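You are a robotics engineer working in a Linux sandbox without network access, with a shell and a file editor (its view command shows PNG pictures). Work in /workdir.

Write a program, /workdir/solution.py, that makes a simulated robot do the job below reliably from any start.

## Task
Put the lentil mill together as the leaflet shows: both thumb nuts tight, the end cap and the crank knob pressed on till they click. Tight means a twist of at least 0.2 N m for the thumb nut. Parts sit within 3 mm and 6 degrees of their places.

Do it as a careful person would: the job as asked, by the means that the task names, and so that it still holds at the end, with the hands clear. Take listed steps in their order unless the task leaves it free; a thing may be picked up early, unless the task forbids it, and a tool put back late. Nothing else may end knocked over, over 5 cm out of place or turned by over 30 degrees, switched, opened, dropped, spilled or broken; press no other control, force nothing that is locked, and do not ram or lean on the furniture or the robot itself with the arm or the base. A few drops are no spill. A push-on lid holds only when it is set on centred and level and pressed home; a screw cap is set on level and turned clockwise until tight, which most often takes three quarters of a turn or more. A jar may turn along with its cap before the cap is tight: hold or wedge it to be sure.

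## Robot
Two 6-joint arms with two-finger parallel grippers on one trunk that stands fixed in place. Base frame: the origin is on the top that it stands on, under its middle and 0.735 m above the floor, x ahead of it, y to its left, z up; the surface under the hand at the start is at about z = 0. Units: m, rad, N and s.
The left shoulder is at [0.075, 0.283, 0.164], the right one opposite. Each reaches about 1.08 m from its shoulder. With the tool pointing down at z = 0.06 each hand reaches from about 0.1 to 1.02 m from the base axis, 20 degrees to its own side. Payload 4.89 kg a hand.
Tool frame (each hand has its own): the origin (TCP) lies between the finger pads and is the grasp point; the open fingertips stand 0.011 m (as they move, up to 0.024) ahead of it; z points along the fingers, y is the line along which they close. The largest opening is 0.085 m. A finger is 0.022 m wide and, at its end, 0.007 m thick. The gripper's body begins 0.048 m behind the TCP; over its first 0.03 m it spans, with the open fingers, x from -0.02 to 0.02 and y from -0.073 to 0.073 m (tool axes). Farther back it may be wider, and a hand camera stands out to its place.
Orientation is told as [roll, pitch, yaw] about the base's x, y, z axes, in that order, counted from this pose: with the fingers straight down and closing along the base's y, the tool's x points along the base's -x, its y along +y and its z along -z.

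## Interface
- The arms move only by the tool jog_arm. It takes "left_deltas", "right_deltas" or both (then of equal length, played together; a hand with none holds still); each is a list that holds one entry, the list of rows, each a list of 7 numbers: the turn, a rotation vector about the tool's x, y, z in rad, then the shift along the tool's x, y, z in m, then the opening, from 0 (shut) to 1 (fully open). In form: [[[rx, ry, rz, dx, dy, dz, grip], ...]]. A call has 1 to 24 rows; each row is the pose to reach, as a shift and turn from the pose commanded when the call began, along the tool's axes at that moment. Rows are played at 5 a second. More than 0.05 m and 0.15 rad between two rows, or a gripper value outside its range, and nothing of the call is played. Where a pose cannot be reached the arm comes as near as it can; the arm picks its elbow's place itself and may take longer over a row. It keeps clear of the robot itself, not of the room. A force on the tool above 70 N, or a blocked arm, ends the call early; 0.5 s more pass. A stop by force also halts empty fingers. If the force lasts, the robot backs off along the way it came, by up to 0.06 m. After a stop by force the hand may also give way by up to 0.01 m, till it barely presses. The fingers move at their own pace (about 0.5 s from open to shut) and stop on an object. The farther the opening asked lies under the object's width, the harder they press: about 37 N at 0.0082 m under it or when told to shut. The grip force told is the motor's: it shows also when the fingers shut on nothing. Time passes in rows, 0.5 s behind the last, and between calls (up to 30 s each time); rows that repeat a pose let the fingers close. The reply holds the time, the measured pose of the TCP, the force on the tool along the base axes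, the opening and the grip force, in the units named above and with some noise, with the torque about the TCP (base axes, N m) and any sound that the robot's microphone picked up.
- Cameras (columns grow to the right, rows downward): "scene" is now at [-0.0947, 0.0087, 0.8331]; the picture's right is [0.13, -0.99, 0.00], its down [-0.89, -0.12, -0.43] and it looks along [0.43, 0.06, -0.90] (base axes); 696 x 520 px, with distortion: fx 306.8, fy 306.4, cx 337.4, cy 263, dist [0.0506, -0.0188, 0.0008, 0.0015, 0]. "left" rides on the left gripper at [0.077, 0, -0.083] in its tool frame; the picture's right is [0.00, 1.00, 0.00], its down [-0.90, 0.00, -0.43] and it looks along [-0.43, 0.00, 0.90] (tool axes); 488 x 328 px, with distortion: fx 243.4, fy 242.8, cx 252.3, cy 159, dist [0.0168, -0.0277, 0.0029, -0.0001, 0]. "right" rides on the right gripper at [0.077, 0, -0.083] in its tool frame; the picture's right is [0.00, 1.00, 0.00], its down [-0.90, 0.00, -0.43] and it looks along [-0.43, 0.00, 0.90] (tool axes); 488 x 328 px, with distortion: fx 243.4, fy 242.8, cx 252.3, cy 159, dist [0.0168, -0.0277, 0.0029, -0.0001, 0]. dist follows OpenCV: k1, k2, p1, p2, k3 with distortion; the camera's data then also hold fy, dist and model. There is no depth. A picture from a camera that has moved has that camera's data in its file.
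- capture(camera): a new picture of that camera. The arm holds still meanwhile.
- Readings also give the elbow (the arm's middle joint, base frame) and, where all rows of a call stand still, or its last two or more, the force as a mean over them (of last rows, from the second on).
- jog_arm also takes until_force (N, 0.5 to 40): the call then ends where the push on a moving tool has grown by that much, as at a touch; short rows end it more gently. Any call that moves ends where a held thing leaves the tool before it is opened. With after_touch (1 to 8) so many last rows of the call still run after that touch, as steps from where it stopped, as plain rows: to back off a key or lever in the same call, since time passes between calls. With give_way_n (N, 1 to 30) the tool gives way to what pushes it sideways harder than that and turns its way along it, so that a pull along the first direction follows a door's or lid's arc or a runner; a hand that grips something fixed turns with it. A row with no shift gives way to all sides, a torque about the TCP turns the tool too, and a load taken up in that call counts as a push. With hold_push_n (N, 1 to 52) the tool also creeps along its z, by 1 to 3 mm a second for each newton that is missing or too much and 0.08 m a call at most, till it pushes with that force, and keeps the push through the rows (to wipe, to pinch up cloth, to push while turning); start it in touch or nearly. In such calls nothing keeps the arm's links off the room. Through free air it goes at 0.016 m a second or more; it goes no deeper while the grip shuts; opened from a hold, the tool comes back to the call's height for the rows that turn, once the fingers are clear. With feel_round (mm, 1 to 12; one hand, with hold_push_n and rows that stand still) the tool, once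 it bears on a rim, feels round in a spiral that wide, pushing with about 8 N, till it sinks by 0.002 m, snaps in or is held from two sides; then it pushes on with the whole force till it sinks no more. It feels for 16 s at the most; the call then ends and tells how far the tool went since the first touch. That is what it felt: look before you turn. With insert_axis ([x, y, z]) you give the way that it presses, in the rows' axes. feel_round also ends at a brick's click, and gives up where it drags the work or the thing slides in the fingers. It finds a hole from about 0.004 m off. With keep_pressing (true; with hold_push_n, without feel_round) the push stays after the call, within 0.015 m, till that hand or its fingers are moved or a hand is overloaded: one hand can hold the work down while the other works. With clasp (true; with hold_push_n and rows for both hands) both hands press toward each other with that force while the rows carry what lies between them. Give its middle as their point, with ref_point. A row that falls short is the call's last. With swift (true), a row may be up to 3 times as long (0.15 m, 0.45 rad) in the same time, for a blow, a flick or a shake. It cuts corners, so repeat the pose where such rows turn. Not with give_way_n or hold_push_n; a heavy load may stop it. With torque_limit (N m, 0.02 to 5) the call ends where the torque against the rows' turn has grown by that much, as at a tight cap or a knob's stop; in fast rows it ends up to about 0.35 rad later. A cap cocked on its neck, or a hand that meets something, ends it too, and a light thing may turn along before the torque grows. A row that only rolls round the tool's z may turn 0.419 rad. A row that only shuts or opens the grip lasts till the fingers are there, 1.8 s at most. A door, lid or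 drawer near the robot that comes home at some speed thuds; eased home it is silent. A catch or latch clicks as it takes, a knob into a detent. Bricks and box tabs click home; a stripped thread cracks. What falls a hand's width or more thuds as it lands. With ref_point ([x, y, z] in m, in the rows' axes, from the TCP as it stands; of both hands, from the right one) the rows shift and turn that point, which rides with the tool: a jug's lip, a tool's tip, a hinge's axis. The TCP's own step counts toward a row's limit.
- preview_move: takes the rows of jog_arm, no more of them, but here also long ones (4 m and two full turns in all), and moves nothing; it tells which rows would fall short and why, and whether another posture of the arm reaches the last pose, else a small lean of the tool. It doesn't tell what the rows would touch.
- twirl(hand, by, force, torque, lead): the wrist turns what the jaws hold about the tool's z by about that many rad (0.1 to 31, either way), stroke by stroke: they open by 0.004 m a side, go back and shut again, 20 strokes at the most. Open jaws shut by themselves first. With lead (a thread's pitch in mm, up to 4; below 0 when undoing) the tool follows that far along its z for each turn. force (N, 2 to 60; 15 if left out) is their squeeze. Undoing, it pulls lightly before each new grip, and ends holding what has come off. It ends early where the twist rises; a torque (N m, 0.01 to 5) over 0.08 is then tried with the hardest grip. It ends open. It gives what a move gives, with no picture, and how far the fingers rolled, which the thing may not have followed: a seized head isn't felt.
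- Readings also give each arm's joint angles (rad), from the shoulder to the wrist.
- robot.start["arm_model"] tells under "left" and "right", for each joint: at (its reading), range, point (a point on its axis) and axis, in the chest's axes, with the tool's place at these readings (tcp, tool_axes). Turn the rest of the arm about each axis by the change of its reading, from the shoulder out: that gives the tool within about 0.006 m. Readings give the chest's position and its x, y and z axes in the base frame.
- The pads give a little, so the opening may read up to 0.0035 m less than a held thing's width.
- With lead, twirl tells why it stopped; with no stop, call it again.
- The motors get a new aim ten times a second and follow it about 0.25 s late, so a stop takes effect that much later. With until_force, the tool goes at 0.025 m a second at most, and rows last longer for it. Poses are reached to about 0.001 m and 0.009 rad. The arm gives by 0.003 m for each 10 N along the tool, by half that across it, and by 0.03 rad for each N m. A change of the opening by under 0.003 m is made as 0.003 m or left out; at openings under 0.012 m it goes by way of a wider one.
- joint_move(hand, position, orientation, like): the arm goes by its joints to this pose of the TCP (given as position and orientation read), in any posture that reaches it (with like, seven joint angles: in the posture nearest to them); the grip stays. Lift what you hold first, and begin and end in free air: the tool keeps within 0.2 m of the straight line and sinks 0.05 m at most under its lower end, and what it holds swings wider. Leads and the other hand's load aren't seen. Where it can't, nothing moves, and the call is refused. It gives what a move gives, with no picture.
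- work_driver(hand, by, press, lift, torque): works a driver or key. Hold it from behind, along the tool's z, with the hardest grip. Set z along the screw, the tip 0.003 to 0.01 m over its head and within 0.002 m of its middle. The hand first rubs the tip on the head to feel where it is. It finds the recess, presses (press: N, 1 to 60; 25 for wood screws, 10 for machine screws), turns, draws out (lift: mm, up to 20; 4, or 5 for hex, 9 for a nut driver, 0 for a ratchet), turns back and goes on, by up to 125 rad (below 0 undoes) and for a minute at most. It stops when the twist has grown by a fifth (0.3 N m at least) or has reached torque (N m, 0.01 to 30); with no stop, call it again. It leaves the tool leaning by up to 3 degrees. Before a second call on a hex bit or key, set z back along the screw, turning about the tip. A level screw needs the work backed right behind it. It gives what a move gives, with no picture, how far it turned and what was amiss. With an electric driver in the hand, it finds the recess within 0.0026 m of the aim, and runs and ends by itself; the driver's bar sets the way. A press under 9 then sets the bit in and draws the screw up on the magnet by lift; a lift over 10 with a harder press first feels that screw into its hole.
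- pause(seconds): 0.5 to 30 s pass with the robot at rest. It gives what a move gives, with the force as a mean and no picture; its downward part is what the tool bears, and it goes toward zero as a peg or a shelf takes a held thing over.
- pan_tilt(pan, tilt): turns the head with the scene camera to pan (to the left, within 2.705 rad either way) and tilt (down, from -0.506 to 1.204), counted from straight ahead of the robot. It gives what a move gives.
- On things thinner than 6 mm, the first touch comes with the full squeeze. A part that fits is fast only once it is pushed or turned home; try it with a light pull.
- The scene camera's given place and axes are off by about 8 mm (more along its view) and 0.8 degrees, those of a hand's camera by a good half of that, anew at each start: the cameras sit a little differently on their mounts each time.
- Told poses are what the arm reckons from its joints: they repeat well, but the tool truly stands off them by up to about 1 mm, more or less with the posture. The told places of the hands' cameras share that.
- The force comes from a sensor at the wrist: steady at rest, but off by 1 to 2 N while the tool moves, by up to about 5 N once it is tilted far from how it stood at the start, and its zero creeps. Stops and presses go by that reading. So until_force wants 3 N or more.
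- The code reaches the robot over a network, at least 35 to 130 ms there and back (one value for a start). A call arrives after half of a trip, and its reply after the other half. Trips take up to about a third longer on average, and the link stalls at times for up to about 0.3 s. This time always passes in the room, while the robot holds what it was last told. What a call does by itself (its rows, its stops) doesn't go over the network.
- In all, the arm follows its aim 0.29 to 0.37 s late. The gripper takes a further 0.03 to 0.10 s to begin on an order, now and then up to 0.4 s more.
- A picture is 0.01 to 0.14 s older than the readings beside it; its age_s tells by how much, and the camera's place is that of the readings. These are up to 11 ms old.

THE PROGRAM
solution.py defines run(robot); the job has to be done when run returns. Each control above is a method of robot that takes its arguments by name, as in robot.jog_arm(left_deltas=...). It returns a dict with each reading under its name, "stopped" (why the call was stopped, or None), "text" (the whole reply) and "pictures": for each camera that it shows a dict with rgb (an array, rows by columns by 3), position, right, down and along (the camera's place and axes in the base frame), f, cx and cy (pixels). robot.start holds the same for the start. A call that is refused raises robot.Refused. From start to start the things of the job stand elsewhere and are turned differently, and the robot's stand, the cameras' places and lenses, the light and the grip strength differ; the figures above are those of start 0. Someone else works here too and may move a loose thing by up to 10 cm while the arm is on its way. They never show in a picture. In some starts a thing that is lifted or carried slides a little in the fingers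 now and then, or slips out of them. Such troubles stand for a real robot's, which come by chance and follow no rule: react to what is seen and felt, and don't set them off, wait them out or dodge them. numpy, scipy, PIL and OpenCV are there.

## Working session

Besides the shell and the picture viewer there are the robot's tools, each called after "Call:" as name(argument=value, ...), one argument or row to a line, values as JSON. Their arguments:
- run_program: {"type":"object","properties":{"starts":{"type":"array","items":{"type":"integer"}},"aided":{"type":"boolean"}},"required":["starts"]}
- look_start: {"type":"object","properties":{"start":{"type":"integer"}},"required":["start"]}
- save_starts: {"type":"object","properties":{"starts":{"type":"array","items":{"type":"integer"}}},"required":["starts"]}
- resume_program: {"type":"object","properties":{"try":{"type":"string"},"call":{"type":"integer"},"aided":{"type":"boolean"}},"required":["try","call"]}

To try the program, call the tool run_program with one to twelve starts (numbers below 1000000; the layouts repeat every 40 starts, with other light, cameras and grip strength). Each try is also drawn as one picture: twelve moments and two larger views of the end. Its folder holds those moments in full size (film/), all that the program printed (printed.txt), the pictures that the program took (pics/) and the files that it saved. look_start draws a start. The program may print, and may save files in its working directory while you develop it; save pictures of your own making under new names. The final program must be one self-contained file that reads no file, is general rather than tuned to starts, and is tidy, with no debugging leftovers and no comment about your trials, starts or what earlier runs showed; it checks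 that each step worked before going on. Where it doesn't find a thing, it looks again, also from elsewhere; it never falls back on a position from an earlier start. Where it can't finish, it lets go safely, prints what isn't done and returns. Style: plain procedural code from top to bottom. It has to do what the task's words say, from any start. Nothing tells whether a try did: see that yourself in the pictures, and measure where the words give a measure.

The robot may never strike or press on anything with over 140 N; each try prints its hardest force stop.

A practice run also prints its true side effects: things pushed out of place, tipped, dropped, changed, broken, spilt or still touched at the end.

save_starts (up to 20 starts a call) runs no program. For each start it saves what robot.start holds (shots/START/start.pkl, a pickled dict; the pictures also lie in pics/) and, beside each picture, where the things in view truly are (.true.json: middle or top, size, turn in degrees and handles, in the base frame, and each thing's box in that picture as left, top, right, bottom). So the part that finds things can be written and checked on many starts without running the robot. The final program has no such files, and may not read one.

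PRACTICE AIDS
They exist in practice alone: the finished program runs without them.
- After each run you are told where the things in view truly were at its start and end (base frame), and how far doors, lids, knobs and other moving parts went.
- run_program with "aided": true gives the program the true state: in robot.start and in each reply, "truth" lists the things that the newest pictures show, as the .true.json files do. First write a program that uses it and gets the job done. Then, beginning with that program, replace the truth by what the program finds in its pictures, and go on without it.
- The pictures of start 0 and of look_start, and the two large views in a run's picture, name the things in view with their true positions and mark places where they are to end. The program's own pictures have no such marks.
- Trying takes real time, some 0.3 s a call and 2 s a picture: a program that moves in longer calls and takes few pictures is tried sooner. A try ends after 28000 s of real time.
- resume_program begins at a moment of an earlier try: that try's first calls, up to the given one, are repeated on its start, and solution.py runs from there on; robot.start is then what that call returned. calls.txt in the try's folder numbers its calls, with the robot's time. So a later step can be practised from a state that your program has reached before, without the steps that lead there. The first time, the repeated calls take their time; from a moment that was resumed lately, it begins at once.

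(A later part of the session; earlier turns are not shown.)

```bash
cd /workdir && cat dev/20_arm.py dev/25_world.py dev/30_move.py
```

```text
# ---------------------------------------------------------------------------------------------
# The arms: kinematics and clearance. The left arm is the mirror image of the right one.
# ---------------------------------------------------------------------------------------------

SHOULDER = np.array([0.06, -0.42, 0.164])
UPPER_ARM, FOREARM, WRIST, SIDE_STEP, HAND_LENGTH = 0.425, 0.392, 0.1, 0.134, 0.242
JOINT_LOW = np.array([-2.0, -1.5, 0.35, -1.0, 0.25, -2.95])
JOINT_HIGH = np.array([2.0, 1.8, 2.8, 4.6, 2.85, 2.95])
MIRROR = np.diag([1.0, -1.0, 1.0, 1.0])
FULL_OPENING = 0.085


def mirrored(hand, poses):
    return MIRROR @ poses @ MIRROR if hand == "left" else poses


def link_frames(hand, joints):
    """The frames of turret, upper arm, forearm, wrist and tool for rows of joint angles."""
    turret = shift(*SHOULDER) @ turn("z", joints[:, 0])
    upper = turret @ turn("y", joints[:, 1])
    fore = upper @ shift(z=UPPER_ARM) @ turn("y", joints[:, 2])
    wrist = fore @ shift(0, SIDE_STEP, FOREARM) @ turn("y", -joints[:, 3])
    tool = (wrist @ shift(x=WRIST) @ turn("x", math.pi / 2 - joints[:, 4]) @ DOWN
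            @ turn("z", joints[:, 5]) @ shift(z=HAND_LENGTH))
    return [mirrored(hand, frame) for frame in (turret, upper, fore, wrist, tool)]


def joints_for(hand, poses):
    """Joint angles (elbow up, wrist unflipped) for tool poses, and which of them are in range."""
    poses = mirrored(hand, poses)
    centre = poses[:, :3, 3] - HAND_LENGTH * poses[:, :3, 2] - SHOULDER
    radius = np.maximum(np.hypot(centre[:, 0], centre[:, 1]), 1e-6)
    pan = np.arctan2(centre[:, 1], centre[:, 0]) - np.arcsin(np.minimum(1, SIDE_STEP / radius))
    local = turn("z", -pan) @ poses @ DOWN
    pitch = np.arctan2(local[:, 0, 2], local[:, 2, 2])
    sway = np.arcsin(np.clip(-local[:, 1, 2], -1, 1))
    spin = -np.arctan2(local[:, 1, 0], local[:, 1, 1])
    out = np.sqrt(np.maximum(radius ** 2 - SIDE_STEP ** 2, 0)) - WRIST * np.cos(pitch)
    up = centre[:, 2] + WRIST * np.sin(pitch)
    bend = (out ** 2 + up ** 2 - UPPER_ARM ** 2 - FOREARM ** 2) / (2 * UPPER_ARM * FOREARM)
    elbow = np.arccos(np.clip(bend, -1, 1))
    lift = np.arctan2(out, up) - np.arctan2(FOREARM * np.sin(elbow), UPPER_ARM + FOREARM * np.cos(elbow))
    joints = np.stack([pan, lift, elbow, lift + elbow - pitch, math.pi / 2 - sway, spin], axis=1)
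    fits = (radius > SIDE_STEP + 0.02) & np.all((joints > JOINT_LOW) & (joints < JOINT_HIGH), axis=1)
    return joints, fits


def beads(start, end, radius, count):
    """A row of spheres (x, y, z, radius), given in mm."""
    return np.c_[np.linspace(start, end, count), np.full(count, radius)] * MM


# Spheres round the turret, the upper arm, the forearm, the wrist and the last joint.
LINK_SPHERES = [
    np.vstack([beads((0, 0, -140), (0, 0, -140), 78, 1), beads((0, 0, -90), (0, 0, 25), 66, 4),
               beads((0, 60, 0), (0, 160, 0), 68, 3)]),
    np.vstack([beads((0, 138, 70), (0, 138, 360), 58, 7), beads((0, 155, 425), (0, 0, 425), 68, 4)]),
    np.vstack([beads((0, 7, 70), (0, 7, 340), 46, 8), beads((0, -20, 392), (0, 60, 392), 46, 3)]),
    beads((-25, 0, 0), (50, 0, 0), 46, 3),
    beads((0, 0, -265), (0, 0, -165), 45, 4),
]
MAST_SPHERES = np.vstack([beads((0, 0, 30), (0, 0, 30), 58, 1), beads((65, 0, 95), (-70, 0, 95), 42, 4),
                          beads((5, 0, 130), (-110, 0, 800), 34, 20), beads((-110, 0, 830), (-110, 0, 830), 90, 1)])


def fingertip(opening):
    """How far the fingertips stand ahead of the tool's origin at this opening."""
    swing = 0.0377 - (FULL_OPENING - opening) / 2
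    return math.sqrt(0.0572 ** 2 - swing ** 2) - 0.0325


def hand_spheres(opening):
    """Spheres round the gripper and its camera, in the tool's frame."""
    pad, tip = opening / 2 / MM, fingertip(opening) / MM
    shut = 1 - opening / FULL_OPENING
    finger = [beads((x, pad + 3.5, tip - 3.5), (x, pad + 3.5, tip - 31), 3.6, 5) for x in (-7.5, 0, 7.5)]
    finger += [beads((-11, pad + y, tip), (11, pad + y, tip), 0, 2) for y in (0, 7)]
    finger += [beads((x, pad + 8, tip - 12), (x, pad + 8, tip - 36), 6.5, 3) for x in (-5, 5)]
    finger += [beads((x, pad + 10, tip - 50), (x, 16, -64), 11, 4) for x in (-8, 8)]
    finger += [beads((0, pad + 22, tip - 52), (0, 58 - 6 * shut, -82 + 20 * shut), 12, 4)]
    finger = np.vstack(finger)
    body = [beads((0, -18, -68), (0, 18, -68), 21, 3), beads((0, -24, -92), (0, 24, -92), 22, 2),
            beads((0, 0, -128), (0, 0, -128), 42, 1), beads((24, -12, -110), (24, 12, -110), 16, 2),
            beads((-42, -8, -100), (-42, 8, -100), 22, 2), beads((80, -9, -98), (80, 9, -98), 19, 2),
            beads((45, 0, -118), (62, 0, -108), 11, 2)]
    return np.vstack([finger, finger * [1, -1, 1, 1], *body])


def placed(frames, spheres):
    """The spheres as they lie for each of the frames."""
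    centres = spheres[:, :3] @ frames[:, :3, :3].transpose(0, 2, 1) + frames[:, None, :3, 3]
    return np.concatenate([centres, np.broadcast_to(spheres[:, 3:], centres.shape[:2] + (1,))], axis=2)


def arm_spheres(hand, joints):
    side = [1, -1 if hand == "left" else 1, 1, 1]
    return [placed(frame, spheres * side) for frame, spheres in zip(link_frames(hand, joints), LINK_SPHERES)]


def sphere_gap(first, second):
    """The least gap between two sets of spheres, for each row of the first."""
    a, b = first[..., :3], second[..., :3]
    square = (a * a).sum(-1)[:, :, None] + (b * b).sum(-1)[:, None, :] - 2 * a @ b.transpose(0, 2, 1)
    return (np.sqrt(np.maximum(square, 0)) - first[:, :, None, 3] - second[:, None, :, 3]).min(axis=(1, 2))


def robot_gap(hand, joints, poses):
    """How far the arm stays from itself, from the mast and from the other arm."""
    turret, upper, fore, wrist, last = arm_spheres(hand, joints)
    gripper = placed(poses, hand_spheres(FULL_OPENING)[COARSE_HAND])
    far_end = np.concatenate([wrist, last, gripper], axis=1)
    other = other_hand(hand)
    others = [*arm_spheres(other, joint_angles(other)[None]),
              placed(tool_pose(other)[None], hand_spheres(FULL_OPENING)[COARSE_HAND])]
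    moving = np.concatenate([upper, fore, far_end], axis=1)
    return np.min([sphere_gap(far_end, np.concatenate([turret, upper], axis=1)) - 0.024,
                   sphere_gap(gripper, fore) - 0.028,
                   sphere_gap(moving, MAST_SPHERES[None]),
                   sphere_gap(moving, np.concatenate(others, axis=1)) - 0.03], axis=0)


COARSE_HAND = hand_spheres(FULL_OPENING)[:, 3] > 0.005


# ---------------------------------------------------------------------------------------------
# Clearance from the room and from the things on the table
# ---------------------------------------------------------------------------------------------

TABLE_WIDTH, BACK_WALL = 1.38, 0.76


def bound_gap(points, half, is_round):
    """The distance of points from a box or an upright cylinder that is centred on the origin."""
    if is_round:
        outside = np.stack([np.hypot(points[..., 0], points[..., 1]) - half[0], np.abs(points[..., 2]) - half[2]], -1)
    else:
        outside = np.abs(points) - half
    return np.linalg.norm(np.maximum(outside, 0), axis=-1) + np.minimum(outside.max(axis=-1), 0)


def thing_gap(spheres, name, pose):
    """The least gap between each row of spheres and one thing, told exactly up to 5 cm."""
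    shape = model_of(name)
    points = apply(inverse(pose), spheres[..., :3])
    near = np.linalg.norm(points - shape.middle, axis=-1) - spheres[..., 3] < shape.radius + 0.05
    gap = np.full(near.shape, 0.05)
    if near.any():
        points, radii = points[near], spheres[..., 3][near]
        gaps = []
        for bound, planes in zip(shape.bounds, np.split(shape.planes, shape.plane_starts[1:])):
            rough = bound_gap(points - bound[0], *bound[1:]) - radii
            close = rough < (0.05 if len(planes) < 9 else 0.006)
            exact = (points[close] @ planes[:, :3].T + planes[:, 3]).max(axis=1) - radii[close]
            rough[close] = np.maximum(rough[close], exact)
            gaps.append(rough)
        gap[near] = np.min(gaps, axis=0)
    return gap.min(axis=1)


def room_gap(spheres, skip=()):
    """The least gap between each row of spheres and the table, the walls and the things."""
    x, y, z, radius = np.moveaxis(spheres, -1, 0)
    walls = np.minimum(BACK_WALL - x, now.table_middle + TABLE_WIDTH / 2 + 0.01 - y)
    gaps = [(np.minimum(z, walls) - radius).min(axis=1)]
    gaps += [thing_gap(spheres, name, pose) for name, pose in now.things.items() if name not in skip]
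    if not now.surveyed:
        gaps.append(thing_gap(spheres, "clutter", np.eye(4)))
    return np.min(gaps, axis=0)


def load_spheres(name):
    """Points all over a part, as spheres without a radius."""
    shape = model_of(name)
    points = shape.points[::max(1, len(shape.points) // 120)]
    return np.c_[points, np.zeros(len(points))]


def arm_gap(hand, poses, skip=()):
    """How much room the arm behind the gripper has to spare at each pose; -1 if out of reach."""
    joints, fits = joints_for(hand, poses)
    gap = np.full(len(poses), -1.0)
    if fits.any():
        links = np.concatenate(arm_spheres(hand, joints[fits])[1:], axis=1)
        gap[fits] = np.minimum(robot_gap(hand, joints[fits], poses[fits]), room_gap(links, skip) - 0.015)
    return gap


def hand_gap(poses, opening, skip=()):
    return room_gap(placed(poses, hand_spheres(opening)), skip)


def gaps_at(hand, poses):
    """For each pose, the least gap of the hand with its load, and the room that the arm has to spare."""
    load = now.load[hand]
    skip = [load.name] if load else []
    gap = hand_gap(poses, load.width if load else now.opening[hand], skip)
    if load:
        gap = np.minimum(gap, room_gap(placed(poses @ load.in_hand, load_spheres(load.name)), skip))
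    return np.c_[gap, arm_gap(hand, poses, skip)]


def is_free(hand, pose, gap=0.012):
    return (gaps_at(hand, pose[None]) > [gap, 0.002]).all()


# ---------------------------------------------------------------------------------------------
# Moving
# ---------------------------------------------------------------------------------------------

def other_hand(hand):
    return "left" if hand == "right" else "right"


def tool_pose(hand):
    pose = shift(*now.reading[hand + "_position"])
    pose[:3, :3] = Rotation.from_euler("xyz", now.reading[hand + "_orientation"]).as_matrix()
    return pose @ DOWN


def joint_angles(hand):
    return np.delete(now.reading[hand + "_joint angles"], 2)


def record(reply):
    now.reading.update(reply)
    for hand, load in now.load.items():
        if load:
            now.things[load.name] = tool_pose(hand) @ load.in_hand
    return reply


def jog(hand, poses, **options):
    """Sends the tool through poses. Rows count from the commanded pose, kept in now.aim."""
    grip = now.opening[hand] / FULL_OPENING
    rows = [[*map(float, step_between(now.aim[hand], pose)), grip] for pose in poses]
    reply = record(now.robot.jog_arm(**{hand + "_deltas": [rows]}, **options))
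    now.aim[hand] = tool_pose(hand) if reply["stopped"] else poses[-1]
    return reply


def follow(hand, path, speed=1.0):
    """Moves along a finely spaced path, starting and stopping softly."""
    steps = np.array([step_between(a, b) for a, b in zip(path, path[1:])])
    joint_steps = np.abs(np.diff(joints_for(hand, path)[0], axis=0)).max(axis=1)
    cost = np.max([np.linalg.norm(steps[:, 3:], axis=1) / 0.04, np.linalg.norm(steps[:, :3], axis=1) / 0.12,
                   np.minimum(joint_steps, 0.3) / 0.2], axis=0) / speed
    clock = np.r_[0, np.cumsum(cost + 1e-9)]
    legs = math.ceil(clock[-1] / 19)
    for leg in range(legs):
        span = clock[-1] / legs
        count = math.ceil(span) + 2
        pace = np.minimum(1, np.minimum(np.arange(1, count + 1), np.arange(count, 0, -1)) / 2.0)
        moments = span * (leg + np.cumsum(pace) / pace.sum())
        where = np.interp(moments, clock, np.arange(len(clock)))
        whole = np.minimum(where.astype(int), len(steps) - 1)
        poses = [path[k] @ nudge(steps[k] * share) for k, share in zip(whole, where - whole)]
        reply = jog(hand, poses + poses[-1:])
        if reply["stopped"]:
            raise Failed(f"the {hand} arm was {reply['stopped']}")
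    error = step_between(now.aim[hand], tool_pose(hand))
    if np.linalg.norm(error[3:]) > 0.008:
        now.aim[hand] = tool_pose(hand)
        raise Failed(f"the {hand} arm fell short")
    now.aim[hand] = now.aim[hand] @ nudge(0.3 * error)


def go_straight(hand, goal, speed=1.0):
    follow(hand, straight(now.aim[hand], goal), speed)


def by_joints(hand, start, end):
    """The tool's poses while all joints run evenly from one pose to the other."""
    first, last = joints_for(hand, np.array([start, end]))[0]
    count = max(1, math.ceil(np.abs(last - first).max() / 0.035))
    return link_frames(hand, np.linspace(first, last, count + 1))[-1]


def raised(pose, height):
    return shift(z=max(0.0, height - pose[2, 3])) @ pose


def routes(hand, start, goal):
    """Ways from start to goal, the plain ones first."""
    yield straight(start, goal)
    yield by_joints(hand, start, goal)
    for back in (0.0, 0.04):
        leave, arrive = start @ shift(z=-back), goal @ shift(z=-back)
        for height in (0.08, 0.13, 0.18, 0.23, 0.28, 0.34):
            up, over = raised(leave, height), raised(arrive, height)
            for middle in (by_joints(hand, up, over), straight(up, over)):
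                yield np.concatenate([straight(start, leave), straight(leave, up), middle,
                                      straight(over, arrive), straight(arrive, goal)])
    chance = np.random.default_rng(0)
    for _ in range(120):
        leave, arrive = [raised(pose @ shift(z=-chance.uniform(0, 0.08)), chance.uniform(0.03, 0.3))
                         for pose in (start, goal)]
        joints = joints_for(hand, np.array([leave, arrive]))[0]
        mix = chance.uniform(0, 1, 6)
        via = link_frames(hand, (mix * joints[0] + (1 - mix) * joints[1] + chance.normal(0, 0.3, 6))[None])[-1][0]
        via = raised(via, 0.15)
        yield np.concatenate([straight(start, leave), by_joints(hand, leave, via), by_joints(hand, via, arrive),
                              straight(arrive, goal)])


def is_clear(hand, path, ends):
    """Whether a path keeps its distance; near its ends it need only be as clear as they are."""
    joints, fits = joints_for(hand, path)
    if not fits[2:].all() or np.abs(np.diff(joints, axis=0)).max() > 0.3:
        return False
    way = np.r_[0, np.cumsum(np.abs(np.diff(joints, axis=0)).max(axis=1))][:, None]
    need = np.minimum(ends[0] + 0.08 * np.maximum(0, way - 0.1), ends[1] + 0.08 * np.maximum(0, way[-1] - way - 0.1))
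    need = np.minimum(need - 0.002, [0.018, 0.0])
    return all((gaps_at(hand, path[k::5]) >= need[k::5]).all() for k in (0, 2, 4, 1, 3) if k < len(path))


def way_to(hand, goal):
    """A path to the pose that touches nothing, or None."""
    start = tool_pose(hand)
    ends = gaps_at(hand, np.array([start, goal]))
    ends[0, 1] = max(ends[0, 1], -0.03)
    if ends[1].min() < 0:
        return None
    return next((path for path in routes(hand, start, goal) if is_clear(hand, path, ends)), None)


def travel(hand, *goals):
    """Takes the hand to the first of the poses to which there is a clear way."""
    for goal in goals:
        if (path := way_to(hand, goal)) is not None:
            return follow(hand, path, 0.8 if now.load[hand] else 1.0)
    raise Failed(f"there is no clear way for the {hand} arm")


def park(hand):
    """Takes an arm out to its own side, clear of the mill."""
    side = 1 if hand == "left" else -1
    places = [shift(0.42, now.table_middle + side * out, 0.33) @ DOWN for out in (0.45, 0.41, 0.37, 0.33, 0.29)]
    travel(hand, *[place for place in places if (gaps_at(hand, place[None]) > 0.012).all()])
```

```bash
cd /workdir && cat dev/40_see.py dev/42_search.py
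```

```text
# ---------------------------------------------------------------------------------------------
# Seeing: matching the models' edges to pictures
# ---------------------------------------------------------------------------------------------

# A hand camera in its tool's frame: x along the picture's rows, y down its columns, z ahead.
CAMERA = shift(0.0766, 0, -0.0835) @ turn("y", -0.4445) @ turn("z", math.pi / 2)


def shading(colour):
    """A picture's slopes along its rows and down its columns, and its local brightness."""
    smooth = cv2.GaussianBlur(colour, (0, 0), 0.7)
    across, down = (cv2.Sobel(smooth, cv2.CV_32F, *order, scale=1 / 8) for order in ((1, 0), (0, 1)))
    return across, down, cv2.GaussianBlur(colour.mean(axis=2), (0, 0), 2) + 25


def make_view(camera, picture):
    """A picture with its camera's data and the spheres round those parts of the robot that it shows."""
    told = np.eye(4)
    told[:3] = np.array([picture[key] for key in ("right", "down", "along", "position")]).T
    colour = picture["rgb"].astype(np.float32)
    spheres = [MAST_SPHERES[:-8]]
    for hand in HANDS:
        tool = told @ inverse(CAMERA) if hand == camera else tool_pose(hand)
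        gripper = hand_spheres(max(0.0, now.reading[hand + "_gripper_width"]))
        spheres.append(placed(tool[None], gripper[gripper[:, 2] > -0.07] if hand == camera else gripper)[0])
        spheres += [link[0] for link in arm_spheres(hand, joint_angles(hand)[None])]
    spheres = np.vstack(spheres)
    x, y, z = apply(inverse(told), spheres[:, :3]).T
    radius = spheres[:, 3]
    ahead = (radius > 0) & (z > 1.5 * radius) & (np.hypot(x, y) < 1.5 * z + 2 * radius)
    return SimpleNamespace(
        camera=camera, told=told, colour=colour, lens=picture["dist"], size=np.array(colour.shape[1::-1]),
        focal=np.array([picture["f"], picture["fy"]]), centre=np.array([picture["cx"], picture["cy"]]),
        shading=shading(colour), robot=spheres[ahead])


def take_view(camera):
    return make_view(camera, record(now.robot.capture(camera=camera))["pictures"][camera])


def camera_pose(view):
    return view.told @ now.mount[view.camera]


def to_pixels(view, points):
    """Where points, given in the camera's frame, show in the picture."""
    k1, k2, p1, p2 = view.lens[:4]
    x, y = np.moveaxis(points[..., :2] / np.maximum(points[..., 2:], 1e-3), -1, 0)
    square = np.minimum(x * x + y * y, 2.4)
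    grow = 1 + k1 * square + k2 * square ** 2
    return np.stack([x * grow + 2 * p1 * x * y + p2 * (square + 2 * x * x),
                     y * grow + p1 * (square + 2 * y * y) + 2 * p2 * x * y], axis=-1) * view.focal + view.centre


def sight_lines(view, pixels):
    """The directions, in the camera's frame, in which it sees these pixels."""
    lines = np.c_[(pixels - view.centre) / view.focal, np.ones(len(pixels))]
    for _ in range(4):
        lines[:, :2] += (pixels - to_pixels(view, lines)) / view.focal
    return lines


def sample(image, pixels, method=cv2.INTER_CUBIC):
    pixels = pixels.astype(np.float32)
    return cv2.remap(image, pixels[..., 0], pixels[..., 1], method, borderMode=cv2.BORDER_REPLICATE)


def behind_solids(shape, points, eye):
    """Which points the shape hides from the eye; all are given in the shape's frame."""
    depth = points @ shape.planes[:, :3].T + shape.planes[:, 3] + 0.3 * MM
    slope = (eye - points) @ shape.planes[:, :3].T + 1e-12
    crossing = -depth / slope
    enter = np.maximum.reduceat(np.where(slope < 0, crossing, 0), shape.plane_starts, axis=1)
    leave = np.minimum.reduceat(np.where(slope > 0, crossing, 1), shape.plane_starts, axis=1)
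    return (np.maximum(enter, 0) < np.minimum(leave, 1)).any(axis=1)


def behind_robot(view, points):
    """Which points, given in the camera's frame, the robot hides."""
    centres = apply(inverse(camera_pose(view)), view.robot[:, :3])
    distance = np.linalg.norm(points, axis=1, keepdims=True)
    towards = (points / distance) @ centres.T
    along = np.minimum(towards, distance)
    miss = (centres ** 2).sum(axis=1) - 2 * along * towards + along ** 2
    return (miss < (view.robot[:, 3] + 0.9 * MM) ** 2).any(axis=1)


def in_sight(view, points):
    """Which points, given in the camera's frame, are in the picture and not behind the robot."""
    pixels = to_pixels(view, points)
    return np.all((pixels > 3) & (pixels < view.size - 4), axis=1) & (points[:, 2] > 0.02) & ~behind_robot(view, points)


def shows(view, points):
    """Which points, given in the base frame, are in sight."""
    return in_sight(view, apply(inverse(camera_pose(view)), np.reshape(points, (-1, 3))))


def tints(view, points):
    """How much redder and how much bluer than green the picture is at points of the base frame."""
    pixels = to_pixels(view, apply(inverse(camera_pose(view)), points))
    column, row = np.clip(pixels.round().astype(int), 0, view.size - 1).T
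    red, green, blue = np.log(cv2.blur(view.colour, (3, 3))[row, column] + 8).T
    return np.c_[red - green, blue - green]


def behind_things(points, eye, skip):
    """Which points, given in the base frame, other known things hide from the eye."""
    hidden = np.zeros(len(points), bool)
    middle = points.mean(axis=0)
    spread = np.linalg.norm(points - middle, axis=1).max()
    for name, pose in now.things.items():
        shape = model_of(name)
        offset = apply(pose, shape.middle) - middle
        ray = unit(eye - middle)
        if name not in skip and np.linalg.norm(offset - max(0, offset @ ray) * ray) < shape.radius + spread:
            local = inverse(pose)
            hidden |= behind_solids(shape, apply(local, points), apply(local, eye))
    return hidden


def facing(shape, eye):
    """The numbers of the edge points that show from an eye, given in the shape's frame."""
    faces = [((eye - shape.points) * normals).sum(axis=1) > 0 for normals in (shape.first, shape.second)]
    shown = np.flatnonzero(np.where(shape.sharp, faces[0] | faces[1], faces[0] ^ faces[1]))
    return shown[~behind_solids(shape, shape.points[shown], eye)]


def outline(view, shape, pose, skip=None):
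    """The numbers of a shape's edge points that show when it has this pose in the camera's frame.

    Other things hide points too, but for those named in skip; with None they are left out of it.
    """
    shown = facing(shape, inverse(pose)[:3, 3])
    shown = shown[in_sight(view, apply(pose, shape.points[shown]))]
    if skip is not None and len(shown):
        camera = camera_pose(view)
        shown = shown[~behind_things(apply(camera @ pose, shape.points[shown]), camera[:3, 3], skip)]
    return shown


def drawn(view, shape, pose, shown):
    """The pixels of edge points, the edges' normals there, and their lengths in pixels."""
    points = shape.points[shown]
    pixels = to_pixels(view, apply(pose, points))
    run = to_pixels(view, apply(pose, points + shape.tangents[shown] * shape.lengths[shown, None])) - pixels
    return pixels, unit(run[:, ::-1] * [1, -1]), np.linalg.norm(run, axis=1)


def edge_strength(across, down, light, nx, ny):
    """How clear an edge with the normal (nx, ny) is in a shading, from 0 to 1, and its slope."""
    slope = np.linalg.norm(across * nx + down * ny, axis=2)
    sideways = np.linalg.norm(across * ny - down * nx, axis=2)
    contrast = np.maximum(0, slope - sideways) / light
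    return contrast ** 2 / (contrast ** 2 + 0.06 ** 2), slope


def find_edges(view, pixels, normals, reach):
    """For each pixel, the best edge within reach along its normal, and how clear that is."""
    offsets = np.arange(-reach - 0.5, reach + 0.6, 0.5)
    lines = pixels[:, None] + offsets[:, None] * normals[:, None]
    clear, slope = edge_strength(*(sample(image, lines) for image in view.shading), *normals.T[..., None, None])
    before, here, after = slope[:, :-2], slope[:, 1:-1], slope[:, 2:]
    merit = ((here >= before) & (here > after)) * clear[:, 1:-1] * np.sqrt(here)
    best = (merit * np.exp(-1.5 * (offsets[1:-1] / reach) ** 2)).argmax(axis=1)
    pick = np.arange(len(pixels)), best
    fine = 0.25 * (after - before)[pick] / np.maximum(1e-3, (2 * here - before - after)[pick])
    found = pixels + (offsets[1:-1][best] + np.clip(fine, -0.25, 0.25))[:, None] * normals
    return found, clear[:, 1:-1][pick] * (merit[pick] > 0)


def find_outline(view, pixels, normals, reach):
    """The pixels shifted and scaled all alike to where their edges are clearest, and how clear that is."""
    steps = np.stack(np.meshgrid(*[np.arange(-reach, reach + 1, 2.0)] * 2), axis=-1).reshape(-1, 2)
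    some = slice(None, None, 1 + len(pixels) // 80)
    fits = []
    for growth in (0, -0.025, 0.025, -0.05, 0.05):
        grown = pixels + growth * (pixels - pixels.mean(axis=0))
        shadings = (sample(image, grown[some, None] + steps, cv2.INTER_NEAREST) for image in view.shading)
        clear = edge_strength(*shadings, *normals[some].T[..., None, None])[0].mean(axis=0)
        fits.append((grown + steps[clear.argmax()], np.full(len(pixels), clear.max())))
    return max(fits, key=lambda fit: fit[1][0])


def fit_edges(sightings, spread, reaches, skip=None):
    """Finds the values that bring the models' edges onto the pictures' edges.

    sightings(values) lists (view, shape, pose in that camera's frame); the values are expected
    within spread of zero. Returns them, the share of the outline that was found, and how
    uncertain each value still is.
    """
    spread = np.asarray(spread, float)
    values, share, doubt = np.zeros(len(spread)), 0.0, spread
    for reach in reaches:
        matches = []
        for view, shape, pose in sightings(values):
            shown = outline(view, shape, pose, skip)
            if len(shown) < 8:
                matches.append(None)
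                continue
            pixels, normals, lengths = drawn(view, shape, pose, shown)
            found = (find_outline if reach > 8 else find_edges)(view, pixels, normals, reach)
            matches.append((shown, normals, np.minimum(lengths, 6), *found))
        if not any(matches):
            return values, 0.0, spread
        lengths, clear = (np.concatenate([match[k] for match in matches if match]) for k in (2, 4))

        def misses(values):
            return np.concatenate([
                ((to_pixels(view, apply(pose, shape.points[match[0]])) - match[3]) * match[1]).sum(axis=1)
                for (view, shape, pose), match in zip(sightings(values), matches) if match])

        miss = misses(values)
        jacobian = np.array([misses(values + 0.001 * step) - miss for step in np.diag(spread)]).T / 0.001
        change = np.zeros(len(spread))
        for scale in np.geomspace(reach, np.clip(reach / 5, 0.35, 3), 5):
            weight = 0.5 * lengths * clear / (1 + ((miss + jacobian @ change) / scale) ** 2) ** 2
            normal = (jacobian.T * weight) @ jacobian + np.eye(len(spread))
            change = -np.linalg.solve(normal, (jacobian.T * weight) @ miss + values / spread)
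        values = values + change * spread
        share = (lengths * clear * np.exp(-(miss + jacobian @ change) ** 2 / 1.0)).sum() / lengths.sum()
        doubt = np.sqrt(np.diag(np.linalg.inv(normal))) * spread
    return values, share, doubt


def moved(shape, pose, step):
    """The pose after a step in the base's axes that turns about the shape's middle."""
    middle = apply(pose, shape.middle)
    return shift(*middle) @ nudge(step) @ shift(*-middle) @ pose


def refine(name, pose, views, spread, reaches=(4, 3, 2, 1.5)):
    """The pose of a thing that suits the views best, and the share of its outline that shows."""
    shape = model_of(name)
    cameras = [inverse(camera_pose(view)) for view in views]

    def sightings(step):
        trial = moved(shape, pose, step)
        return [(view, shape, camera @ trial) for view, camera in zip(views, cameras)]

    step, share, _ = fit_edges(sightings, spread, reaches, skip=[name])
    return moved(shape, pose, step), share


# ---------------------------------------------------------------------------------------------
# Searching pictures for things
# ---------------------------------------------------------------------------------------------

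DIRECTIONS = 8
UNSEEN = 0.2


def silhouette(view, solids, pose):
    """A mask of the pixels that convex solids at a pose cover."""
    mask = np.zeros(view.colour.shape[:2], np.uint8)
    for corners in solids:
        points = apply(inverse(camera_pose(view)) @ pose, corners)
        points = (points[:, None] + (points[None] - points[:, None]) / 2).reshape(-1, 3) if len(points) < 9 else points
        points = points[points[:, 2] > 0.01]
        if len(points) > 2:
            cv2.fillConvexPoly(mask, cv2.convexHull(to_pixels(view, points).round().astype(np.int32)), 1)
    return mask > 0


def covered(view, names):
    """A mask of the pixels that show the robot or one of the named things."""
    coarse = np.stack(np.meshgrid(*(np.arange(1.5, size, 4) for size in view.size)), axis=-1)
    lines = sight_lines(view, coarse.reshape(-1, 2))
    reach = view.told[2, 3] / np.maximum(0.3, -lines @ view.told[2, :3])
    mask = behind_robot(view, lines * reach[:, None]).reshape(coarse.shape[:2]).astype(np.uint8)
    mask = cv2.resize(mask, tuple(view.size), interpolation=cv2.INTER_NEAREST)
    for name in names:
        mask |= silhouette(view, model_of(name).solids, now.things[name])
    return cv2.dilate(mask, np.ones((3, 3))) > 0


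def edge_maps(view, level, hidden):
    """For each direction of edges, how clear they are (0 to 255) in the picture shrunk by level."""
    def shrunk(image):
        height, width = np.array(image.shape[:2]) // level
        return cv2.resize(image[:height * level, :width * level], (width, height), interpolation=cv2.INTER_AREA)

    slopes = shading(shrunk(view.colour))
    maps = np.array([edge_strength(*slopes, math.cos(angle), math.sin(angle))[0]
                     for angle in np.arange(DIRECTIONS) * math.pi / DIRECTIONS])
    maps[:, shrunk(hidden.astype(np.float32)) > 0.3] = UNSEEN
    return (255 * maps).astype(np.uint8)


def edge_direction(runs):
    """Which of the edge maps holds edges that run like these."""
    return np.round(np.arctan2(-runs[..., 0], runs[..., 1]) / math.pi * DIRECTIONS).astype(int) % DIRECTIONS


@functools.cache
def templates(kind, slant, distance, tipped):
    """A thing in each of its rests and turns, as an eye above the x axis sees it at this slant.

    Gives the poses about the thing's middle, and for each the points and tangents of its outline.
    Tipped adds the poses in which a round part can lean against something.
    """
    shape = MODELS[kind]
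    rests = list(shape.rests)
    if tipped and shape.symmetry >= 6:
        rests += list(turn("y", np.radians([20, 40, 60, 105, 150])))
    poses = []
    for rest in rests:
        count = 48 if shape.radius > 0.03 else 24
        turns = np.arange(max(1, count // shape.symmetry) if abs(rest[2, 2]) > 0.999 else count) * 2 * math.pi / count
        poses += list(turn("z", turns) @ shift(*-apply(rest, shape.middle)) @ rest)
    eye = distance * np.array([math.sin(slant), 0, math.cos(slant)])
    points, tangents = [], []
    for pose in poses:
        shown = facing(shape, apply(inverse(pose), eye))
        runs = shape.tangents[shown] @ pose[:3, :3].T
        lengths = np.cumsum(np.linalg.norm(np.cross(runs, eye), axis=1) * shape.lengths[shown])
        chosen = np.searchsorted(lengths, (np.arange(48) + 0.5) / 48 * lengths[-1])
        points.append(apply(pose, shape.points[shown[chosen]]))
        tangents.append(runs[chosen])
    return np.array(poses), np.array(points), np.array(tangents)


def search(kind, view, hidden, wanted, tipped=False, count=4):
    """The poses at which a kind of thing suits a picture best, each with its score.

    The picture is gone through tile by tile; wanted(point) tells where its middle may be.
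    """
    shape, camera = MODELS[kind], camera_pose(view)
    eye, height = camera[:3, 3], shape.middle[2] + 0.005
    usual = (eye[2] - height) / max(0.5, -camera[2, 2])
    level = int(np.clip(round(view.focal[0] * shape.radius / usual / 16), 1, 6))
    tile = int(np.clip(1.2 * usual / shape.middle[2], 6, 16))
    margin = 64
    maps = np.pad(edge_maps(view, level, hidden), ((0, 0), (margin,) * 2, (margin,) * 2),
                  constant_values=round(255 * UNSEEN))
    windows = np.lib.stride_tricks.sliding_window_view(maps, (tile, tile), axis=(1, 2))

    def spot(pixel):
        line = camera[:3, :3] @ sight_lines(view, (np.array([pixel], float) + 0.5) * level - 0.5)[0]
        return eye + line * (height - eye[2]) / min(line[2], -0.3)

    found = []
    for corner in itertools.product(*(range(0, size // level, tile) for size in view.size)):
        centre = np.array(corner) + tile // 2
        point = spot(centre)
        if not wanted(point):
            continue
        back = eye - point
        frame = shift(*point) @ turn("z", math.atan2(back[1], back[0]))
        slant = round(math.acos(unit(back)[2]) / 0.2) * 0.2
        poses, points, tangents = templates(kind, slant, round(usual, 1), tipped)
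        local = inverse(camera) @ frame
        pixels = to_pixels(view, apply(local, points))
        runs = to_pixels(view, apply(local, points + MM * tangents)) - pixels
        column, row = np.moveaxis(((pixels + 0.5) / level - 0.5).round().astype(int) - tile // 2 + margin, -1, 0)
        column, row = np.clip(column, 0, windows.shape[2] - 1), np.clip(row, 0, windows.shape[1] - 1)
        scores = windows[edge_direction(runs), row, column].sum(axis=1, dtype=np.uint16).reshape(len(poses), -1)
        for k in np.argsort(-scores.max(axis=1).astype(int))[:6]:
            step = divmod(scores[k].argmax(), tile)[::-1]
            found.append((scores[k].max() / 255 / points.shape[1], np.add(corner, step), frame @ poses[k], point))
    best = []
    for score, pixel, pose, point in sorted(found, key=lambda entry: -entry[0])[:300]:
        pose = shift(*spot(pixel) - point) @ pose
        if len(best) < count and not any(is_same(kind, pose, other) for _, other in best):
            best.append((score, pose))
    return best


def is_same(kind, pose, other, slack=0.008, angle=0.5):
    """Whether two poses of a thing are nearly one, as far as its symmetry lets them be told apart."""
    shape = MODELS[kind]
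    if np.linalg.norm(apply(pose, shape.middle) - apply(other, shape.middle)) > slack:
        return False
    traces = (alike(kind, pose)[:, :3, :3] * other[:3, :3]).sum(axis=(1, 2))
    return traces.max() > 1 + 2 * math.cos(angle)
```

```bash
cd /workdir && cat dev/45_look.py dev/47_survey.py dev/50_grasp.py dev/60_handle.py
```

```text
# ---------------------------------------------------------------------------------------------
# Looking with the hand cameras
# ---------------------------------------------------------------------------------------------

def view_poses(point, azimuths, tilt, distance):
    """Tool poses whose camera looks at a point, leaning back from straight down by tilt."""
    return (shift(*point) @ turn("z", azimuths) @ turn("y", -tilt) @ DOWN @ shift(z=-distance)
            @ turn("z", math.pi / 2) @ inverse(CAMERA))


def look_at(hand, point, distances, tilts, cost_of=None, skip=()):
    """Takes a picture of a point from a free place that is quick to get to and costs little."""
    poses = np.concatenate([view_poses(point, np.radians(np.arange(0, 360, 15)), tilt, distance)
                            for distance in distances for tilt in tilts])
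    eyes = (poses @ CAMERA)[:, :3, 3]
    joints, fits = joints_for(hand, poses)
    cost = 0.3 * np.abs(joints - joint_angles(hand)).max(axis=1) + 3 * np.linalg.norm(eyes - point, axis=1)
    cost += cost_of(unit(eyes - point), joints) if cost_of else 0
    tried = 0
    for k in np.argsort(cost):
        hidden = fits[k] and behind_things(np.array([point]), eyes[k], skip)[0]
        if fits[k] and not hidden and is_free(hand, poses[k]) and tried < 4:
            tried += 1
            if (path := way_to(hand, poses[k])) is not None:
                follow(hand, path)
                return take_view(hand)
    raise Failed(f"the {hand} camera cannot get a view")


def apart_from(views, point):
    """A cost for viewing directions that is high near those of the given views."""
    taken = [unit(view.told[:3, 3] - point) for view in views]
    return lambda directions, _: sum(8 * np.maximum(0, directions @ other - 0.8) for other in taken)


def calibrate(views):
    """Finds how the cameras sit on their mounts, together with the pose of the body."""
    shape, pose, mounts = MODELS["body"], now.things["body"], dict(now.mount)

    def mounted(values):
        return {camera: mount @ nudge(values[6 * k + 6:]) for k, (camera, mount) in enumerate(mounts.items())}

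    def sightings(values):
        body, mount = moved(shape, pose, values[:6]), mounted(values)
        return [(view, shape, inverse(view.told @ mount[view.camera]) @ body) for view in views]

    errors = {camera: np.array([0.008, 0.008, 0.008, 0.004, 0.004, 0.008]) * (1 if camera in HANDS else 1.6)
              for camera in mounts}
    spread = np.concatenate([[1e-4, 1e-4, 0.03, 0.02, 0.02, 3e-4], *errors.values()])
    values, share, _ = fit_edges(sightings, spread, (40, 20, 10, 6, 4, 3, 2, 1.5))
    now.things["body"], now.mount = moved(shape, pose, values[:6]), mounted(values)
    return share


def study_body(hand):
    """Pictures of the body with the wrist turned well apart."""
    top = apply(now.things["body"], [0, 0, 0.06])
    return [look_at(hand, top, [distance, distance + 0.025, distance + 0.05], [tilt - 0.15, tilt],
                    lambda _, joints: 2 * np.abs(joints[:, 5] - spin), skip=["body"])
            for spin, tilt, distance in ((-1.6, 0.3, 0.22), (0, 0.75, 0.25), (1.6, 0.3, 0.22))]


def settled(name, pose, views):
    """The pose of a loose part in the views, set down level if it rests on the table or a board."""
    pose, share = refine(name, pose, views, [0.1, 0.1, 0.1, 0.003, 0.003, 0.003])
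    shape = model_of(name)
    rests = np.concatenate([alike(name, rest) for rest in shape.rests])
    rest = rests[(rests[:, 2, :3] @ pose[2, :3]).argmax()]
    fall = Rotation.align_vectors([[0, 0, 1]], [pose[:3, :3] @ rest[2, :3]])[0].as_rotvec()
    level = moved(shape, pose, [*fall, 0, 0, 0])
    low = apply(level, shape.corners)[:, 2].min()
    floor = 0.01 if low > 0.005 else 0.0
    if np.linalg.norm(fall) < 0.03 + 0.001 / shape.radius and abs(low - floor) < 0.003:
        level, level_share = refine(name, shift(z=floor + 0.0003 - low) @ level, views,
                                    [0.002, 0.002, 0.1, 0.002, 0.002, 0.0003], (2, 1.5))
        if level_share > share - 0.04:
            return level, level_share
    return pose, share


# ---------------------------------------------------------------------------------------------
# The first look round
# ---------------------------------------------------------------------------------------------

def floor_grid(xs, ys):
    return np.stack(np.meshgrid(xs, ys, [0.0]), axis=-1).reshape(-1, 3)


def table_middle(view, about):
    """How far to the left the table's middle lies: where most of what shows has the table's tint."""
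    near = floor_grid(np.arange(-0.04, 0.15, 0.01), np.arange(-0.3, 0.3, 0.01))
    wood = np.median(tints(view, near[shows(view, near)]), axis=0)
    xs, ys = np.arange(-0.06, 0.74, 0.01), np.arange(-1.1, 1.1, 0.005)
    points = floor_grid(xs, ys)
    votes = np.where(np.abs(tints(view, points) - wood) @ [1, 1] < 0.17, 1, -0.3) * shows(view, points)
    fit = ndimage.uniform_filter1d(votes.reshape(len(ys), -1).mean(axis=1), round(TABLE_WIDTH / 0.005), mode="constant")
    return ys[np.where(np.abs(ys - about) < 0.12, fit, -1).argmax()]


def find_body(scene):
    """Looks for the body in a picture of the scene camera and tells whether it is there."""
    fits = [(None, 0.0)]
    for _, pose in search("body", scene, covered(scene, []), lambda point: 0.1 < point[0] < 0.55, count=10):
        pose = shift(z=-pose[2, 3]) @ pose
        fits.append(refine("body", pose, [scene], [1e-4, 1e-4, 0.1, 0.015, 0.015, 0.002], (8, 6, 4, 3, 2)))
    pose, share = max(fits, key=lambda fit: fit[1])
    log("body", share)
    if share > 0.35:
        now.things["body"] = pose
    return share > 0.35


def table_tint(views):
    """The tint of the bare table in one camera's views: the commonest one among the warm ones."""
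    points = floor_grid(np.arange(0, 0.72, 0.01), now.table_middle + np.arange(-0.66, 0.66, 0.01))
    found = np.vstack([tints(view, points[shows(view, points)]) for view in views])
    warmth = found @ [1, -1]
    return np.median(found[warmth > np.percentile(warmth, 55)], axis=0)


def find_footprints(views):
    """Finds the leaflet and the two boards: rectangles where the pictures do not show the bare table."""
    pitch = 0.004
    xs, ys = np.arange(0, 0.76, pitch), now.table_middle + np.arange(-0.68, 0.68, pitch)
    points = floor_grid(xs, ys)
    strange = np.full((len(views), len(points)), np.inf)
    for row, view in zip(strange, views):
        seen = shows(view, points)
        row[seen] = np.abs(tints(view, points[seen]) - now.tint[view.camera]).sum(axis=1)
    strange = np.sort(strange, axis=0)[np.isfinite(strange).sum(axis=0) // 2 % len(views), np.arange(len(points))]
    strange = (np.minimum(strange / 0.25 - 1, 1) * np.isfinite(strange)).reshape(len(ys), -1)
    x, y, _ = (points - [0, now.table_middle, 0]).T.reshape(3, len(ys), -1)
    around = floor_grid(*[np.arange(-65, 66) * pitch] * 2)
    for name, place, turns in (("leaflet", (x > 0.55) & (np.abs(y) < 0.25), range(-110, -69, 2)),
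                               ("board 1", y > 0.15, range(0, 180, 2)), ("board 2", y < -0.15, range(0, 180, 2))):
        shape, fits = model_of(name), []
        for angle in np.radians(turns):
            outside = (np.abs(apply(turn("z", -angle), around)) - shape.bounds[0][1])[:, :2].max(axis=1)
            kernel = np.where(outside < -0.016, 0.2, -np.sign(outside) * (outside < 0.016)).reshape(131, 131)
            scores = np.where(place, cv2.filter2D(strange, -1, kernel, borderType=cv2.BORDER_CONSTANT), -np.inf)
            fits.append((scores.max(), shift(*points[scores.argmax()]) @ turn("z", angle) @ shift(*-shape.middle[:2])))
        pose = max(fits, key=lambda fit: fit[0])[1]
        now.things[name], share = refine(name, pose, views, [1e-4, 1e-4, 0.05, 0.01, 0.01, 3e-4], (8, 6, 4, 3, 2))
        log(name, share)


def survey():
    """Finds the room, the body and how the cameras sit; returns the pictures of the table."""
    scene = make_view("scene", now.reading["pictures"]["scene"])
    for pan in (0.0, 0.4, -0.4, None):
        if find_body(scene):
            break
        if pan is None:
            raise Failed("the body of the mill is not to be seen")
        record(now.robot.pan_tilt(pan=pan, tilt=1.1))
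        scene = take_view("scene")
    now.table_middle = table_middle(scene, now.things["body"][1, 3])
    for hand in sorted(HANDS, key=lambda hand: -abs(tool_pose(hand)[1, 3])):
        park(hand)
    record(now.robot.pan_tilt(pan=math.atan2(now.table_middle, 0.5), tilt=1.1))
    views = [take_view("scene")]
    for hand, side in (("right", -1), ("left", 1)):
        now.opening[hand] = 0.0
        now.tag='survey'
        for x, y in ((0.44, 0.38), (0.25, 0.38), (0.25, 0.13), (0.44, 0.13)):
            try:
                views.append(look_at(hand, (x, now.table_middle + side * y, 0), [0.32, 0.35], [0],
                                     lambda _, joints: abs(joints[:, 5]), skip=list(now.things)))
            except Failed as trouble:
                log(trouble)
        now.opening[hand] = FULL_OPENING
        now.tag='body'
        views += study_body(hand)
        park(hand)
    return views


# ---------------------------------------------------------------------------------------------
# Choosing grasps
# ---------------------------------------------------------------------------------------------

APPROACH = 0.045


def jaw_opening(width):
    return min(FULL_OPENING, width + 0.014)


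@functools.cache
def grasps_of(kind):
    """All ways to hold a kind of part. A grasp's tool is the tool's pose in the part's frame.

    Its tilt is the turn about the closing axis from straight down, the camera going up. Its
    cost grows as the pads cover less of the part's sides.
    """
    grasps = []
    for number, spot in enumerate(MODELS[kind].grips):
        u, v = np.meshgrid(*(np.linspace(-half, half, 15) for half in spot.half))
        touches = np.c_[u.ravel(), np.zeros(u.size), v.ravel()]
        tip = fingertip(spot.width)
        spheres = [hand_spheres(spot.width), hand_spheres(jaw_opening(spot.width))]
        for tilt, depth, aside in itertools.product(range(-165, 181, 15), (1, 2.5, 4, 6, 9, 13), (-6, 0, 6)):
            local = turn("y", math.radians(tilt)) @ DOWN @ shift(x=aside * MM, z=depth * MM - tip)
            on_pad = apply(inverse(local), touches)
            on_pad = on_pad[(np.abs(on_pad[:, 0]) < 0.0095) & (on_pad[:, 2] < tip - 0.0005) & (on_pad[:, 2] > tip - 0.03)]
            reach = 3.5 * np.linalg.norm(on_pad.std(axis=0)) if len(on_pad) > 1 else 0
            if reach < 0.004:
                continue
            tools = shift(*spot.centre) @ turn("z", spot.turns) @ local
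            free = np.min([thing_gap(placed(tools @ shift(z=-back), spheres[back > 0]), kind, np.eye(4))
                           for back in (0, 0.001, 0.015)], axis=0) > -0.0008
            cost = 0.012 / min(reach, 0.016) + abs(on_pad[:, 0].mean()) / 0.015 + number
            grasps += [SimpleNamespace(tool=tool, width=spot.width, tilt=tilt, aside=aside, spot=number, cost=cost)
                       for tool in tools[free]]
    return grasps


def clearance_cost(hand, name, poses, widths, leave):
    """What it costs to close or open the hand at these poses; infinite where it does not fit.

    The hand comes and goes along its own axis; with the part it moves by the shift leave.
    """
    cost = np.full(len(poses), np.inf)
    for width in np.unique(widths):
        keep = np.flatnonzero(widths == width)
        least = np.full(len(keep), np.inf)
        for base, back, opening in ((0, 0, width), (0, 0, jaw_opening(width)), (0, 0.015, jaw_opening(width)),
                                    (0, APPROACH, jaw_opening(width)), (0.3, 0, width), (1, 0, width)):
            trial = shift(*base * leave) @ poses[keep] @ shift(z=-back)
            least = np.minimum(least, hand_gap(trial, opening, [name]))
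            good = least > 0.0012
            if base == 1 or back == APPROACH or opening == width and base == 0:
                good[good] = arm_gap(hand, trial[good], [name]) > 0.004
            keep, least = keep[good], least[good]
            if not len(keep):
                break
        cost[keep] = 0.001 / np.minimum(least, 0.004)
    return cost


def posture_cost(hand, poses):
    """Low for a tool that points down with the wrist in the middle of its range."""
    joints, fits = joints_for(hand, poses)
    cost = 0.5 * (1 + poses[:, 2, 2]) + 0.08 * joints[:, 5] ** 2 + 0.3 * (joints[:, 4] - math.pi / 2) ** 2
    return np.where(fits & (poses[:, 2, 2] < 0.1), cost, np.inf)


def choose_grasp(hand, name, pose, goals, leave, grasps):
    """The best of the grasps that takes a part from its pose to one of the goals, or None.

    Returns its cost, the grasp and that goal. The part arrives there against the shift leave.
    """
    tools = np.array([grasp.tool for grasp in grasps])
    widths = np.array([grasp.width for grasp in grasps])
    picks = pose @ tools
    own = np.array([grasp.cost for grasp in grasps]) + posture_cost(hand, picks)
    lowest = placed(picks, hand_spheres(widths.max())[::3])
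    usable = np.flatnonzero(np.isfinite(own) & ((lowest[..., 2] - lowest[..., 3]).min(axis=1) > -0.003))
    if not len(usable):
        return None
    costs = own[usable] + np.array([posture_cost(hand, goal @ tools[usable]) for goal in goals])
    order = np.argsort(costs, axis=None)
    at_pick = np.full(len(grasps), np.nan)
    best = None
    for first in range(0, min(len(order), 30000), 300):
        which, column = np.unravel_index(order[first:first + 300], costs.shape)
        numbers, cost = usable[column], costs[which, column]
        if not np.isfinite(cost[0]) or best and best[0] < cost[0] + 0.7:
            break
        new = np.unique(numbers[np.isnan(at_pick[numbers])])
        at_pick[new] = clearance_cost(hand, name, picks[new], widths[new], np.array([0, 0, 0.04]))
        cost += at_pick[numbers]
        good = np.isfinite(cost)
        cost[good] += clearance_cost(hand, name, goals[which[good]] @ tools[numbers[good]], widths[numbers[good]], leave)
        k = cost.argmin()
        if np.isfinite(cost[k]) and (not best or cost[k] < best[0]):
            best = cost[k], grasps[numbers[k]], goals[which[k]]
    return best


# ---------------------------------------------------------------------------------------------
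# Handling parts
# ---------------------------------------------------------------------------------------------

def set_grip(hand, opening):
    now.opening[hand] = opening
    return jog(hand, [now.aim[hand]])


def feel_to(hand, goal, force, pace=0.002):
    """Goes straight towards a pose, by pace a row, and tells whether a push stopped the hand."""
    path = straight(now.aim[hand], goal, pace)[1:]
    for part in np.array_split(path, math.ceil(len(path) / 24)):
        if jog(hand, part, until_force=force)["stopped"]:
            return True
    return False


def middle_of(name):
    return apply(now.things[name], model_of(name).middle)


def pick(hand, name, grasp):
    now.opening[hand] = jaw_opening(grasp.width)
    travel(hand, now.things[name] @ grasp.tool @ shift(z=-APPROACH))
    before = now.things[name]
    now.views[name].append(take_view(hand))
    now.things[name], share = settled(name, now.things[name], now.views[name])
    log("pregrasp", name, share, step_between(before, now.things[name]) * 1000)
    goal = now.things[name] @ grasp.tool
    go_straight(hand, goal @ shift(z=-0.022))
    if feel_to(hand, goal, 6, 0.004):
        raise Failed(f"the fingers met something on the way to the {name}")
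    set_grip(hand, 0.0)
    log("grip", now.reading[hand + "_gripper_width"], now.reading[hand + "_gripper_force"], step_between(goal, tool_pose(hand)) * 1000)
    if abs(now.reading[hand + "_gripper_width"] + 0.0015 - grasp.width) > 0.004:
        raise Failed(f"the fingers missed the {name}")
    now.load[hand] = SimpleNamespace(name=name, in_hand=inverse(grasp.tool), width=grasp.width)
    go_straight(hand, shift(z=0.04) @ tool_pose(hand), 0.4)


def study_load(hand, views):
    """Finds how the part lies in the hand."""
    load = now.load[hand]
    shape, tool = model_of(load.name), tool_pose(hand)
    cameras = [inverse(camera_pose(view)) @ tool for view in views]

    def in_hand(step):
        pivot = shift(z=fingertip(load.width) - 0.006)
        return pivot @ nudge(step) @ inverse(pivot) @ load.in_hand

    step, share, doubt = fit_edges(
        lambda step: [(view, shape, camera @ in_hand(step)) for view, camera in zip(views, cameras)],
        [0.01, 0.1, 0.03, 0.003, 0.0005, 0.003], (6, 4, 3, 2, 1.5), skip=[load.name])
    log("load", load.name, share, step * 1000, doubt * 1000)
    return in_hand(step), share


def study_mill(views):
    """Corrects the pose of the body, and with it those of the parts on it."""
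    body, share = refine("body", now.things["body"], views, [0.002, 0.002, 0.004, 0.001, 0.001, 0.001], (3, 2, 1.5))
    log("mill", share, step_between(now.things["body"], body) * 1000)
    if share > 0.3:
        for name in now.seated:
            now.things[name] = body @ inverse(now.things["body"]) @ now.things[name]
        now.things["body"] = body


def let_go(hand):
    load = now.load[hand]
    now.load[hand] = None
    set_grip(hand, jaw_opening(load.width))
    go_straight(hand, tool_pose(hand) @ shift(z=-APPROACH), 0.5)
```

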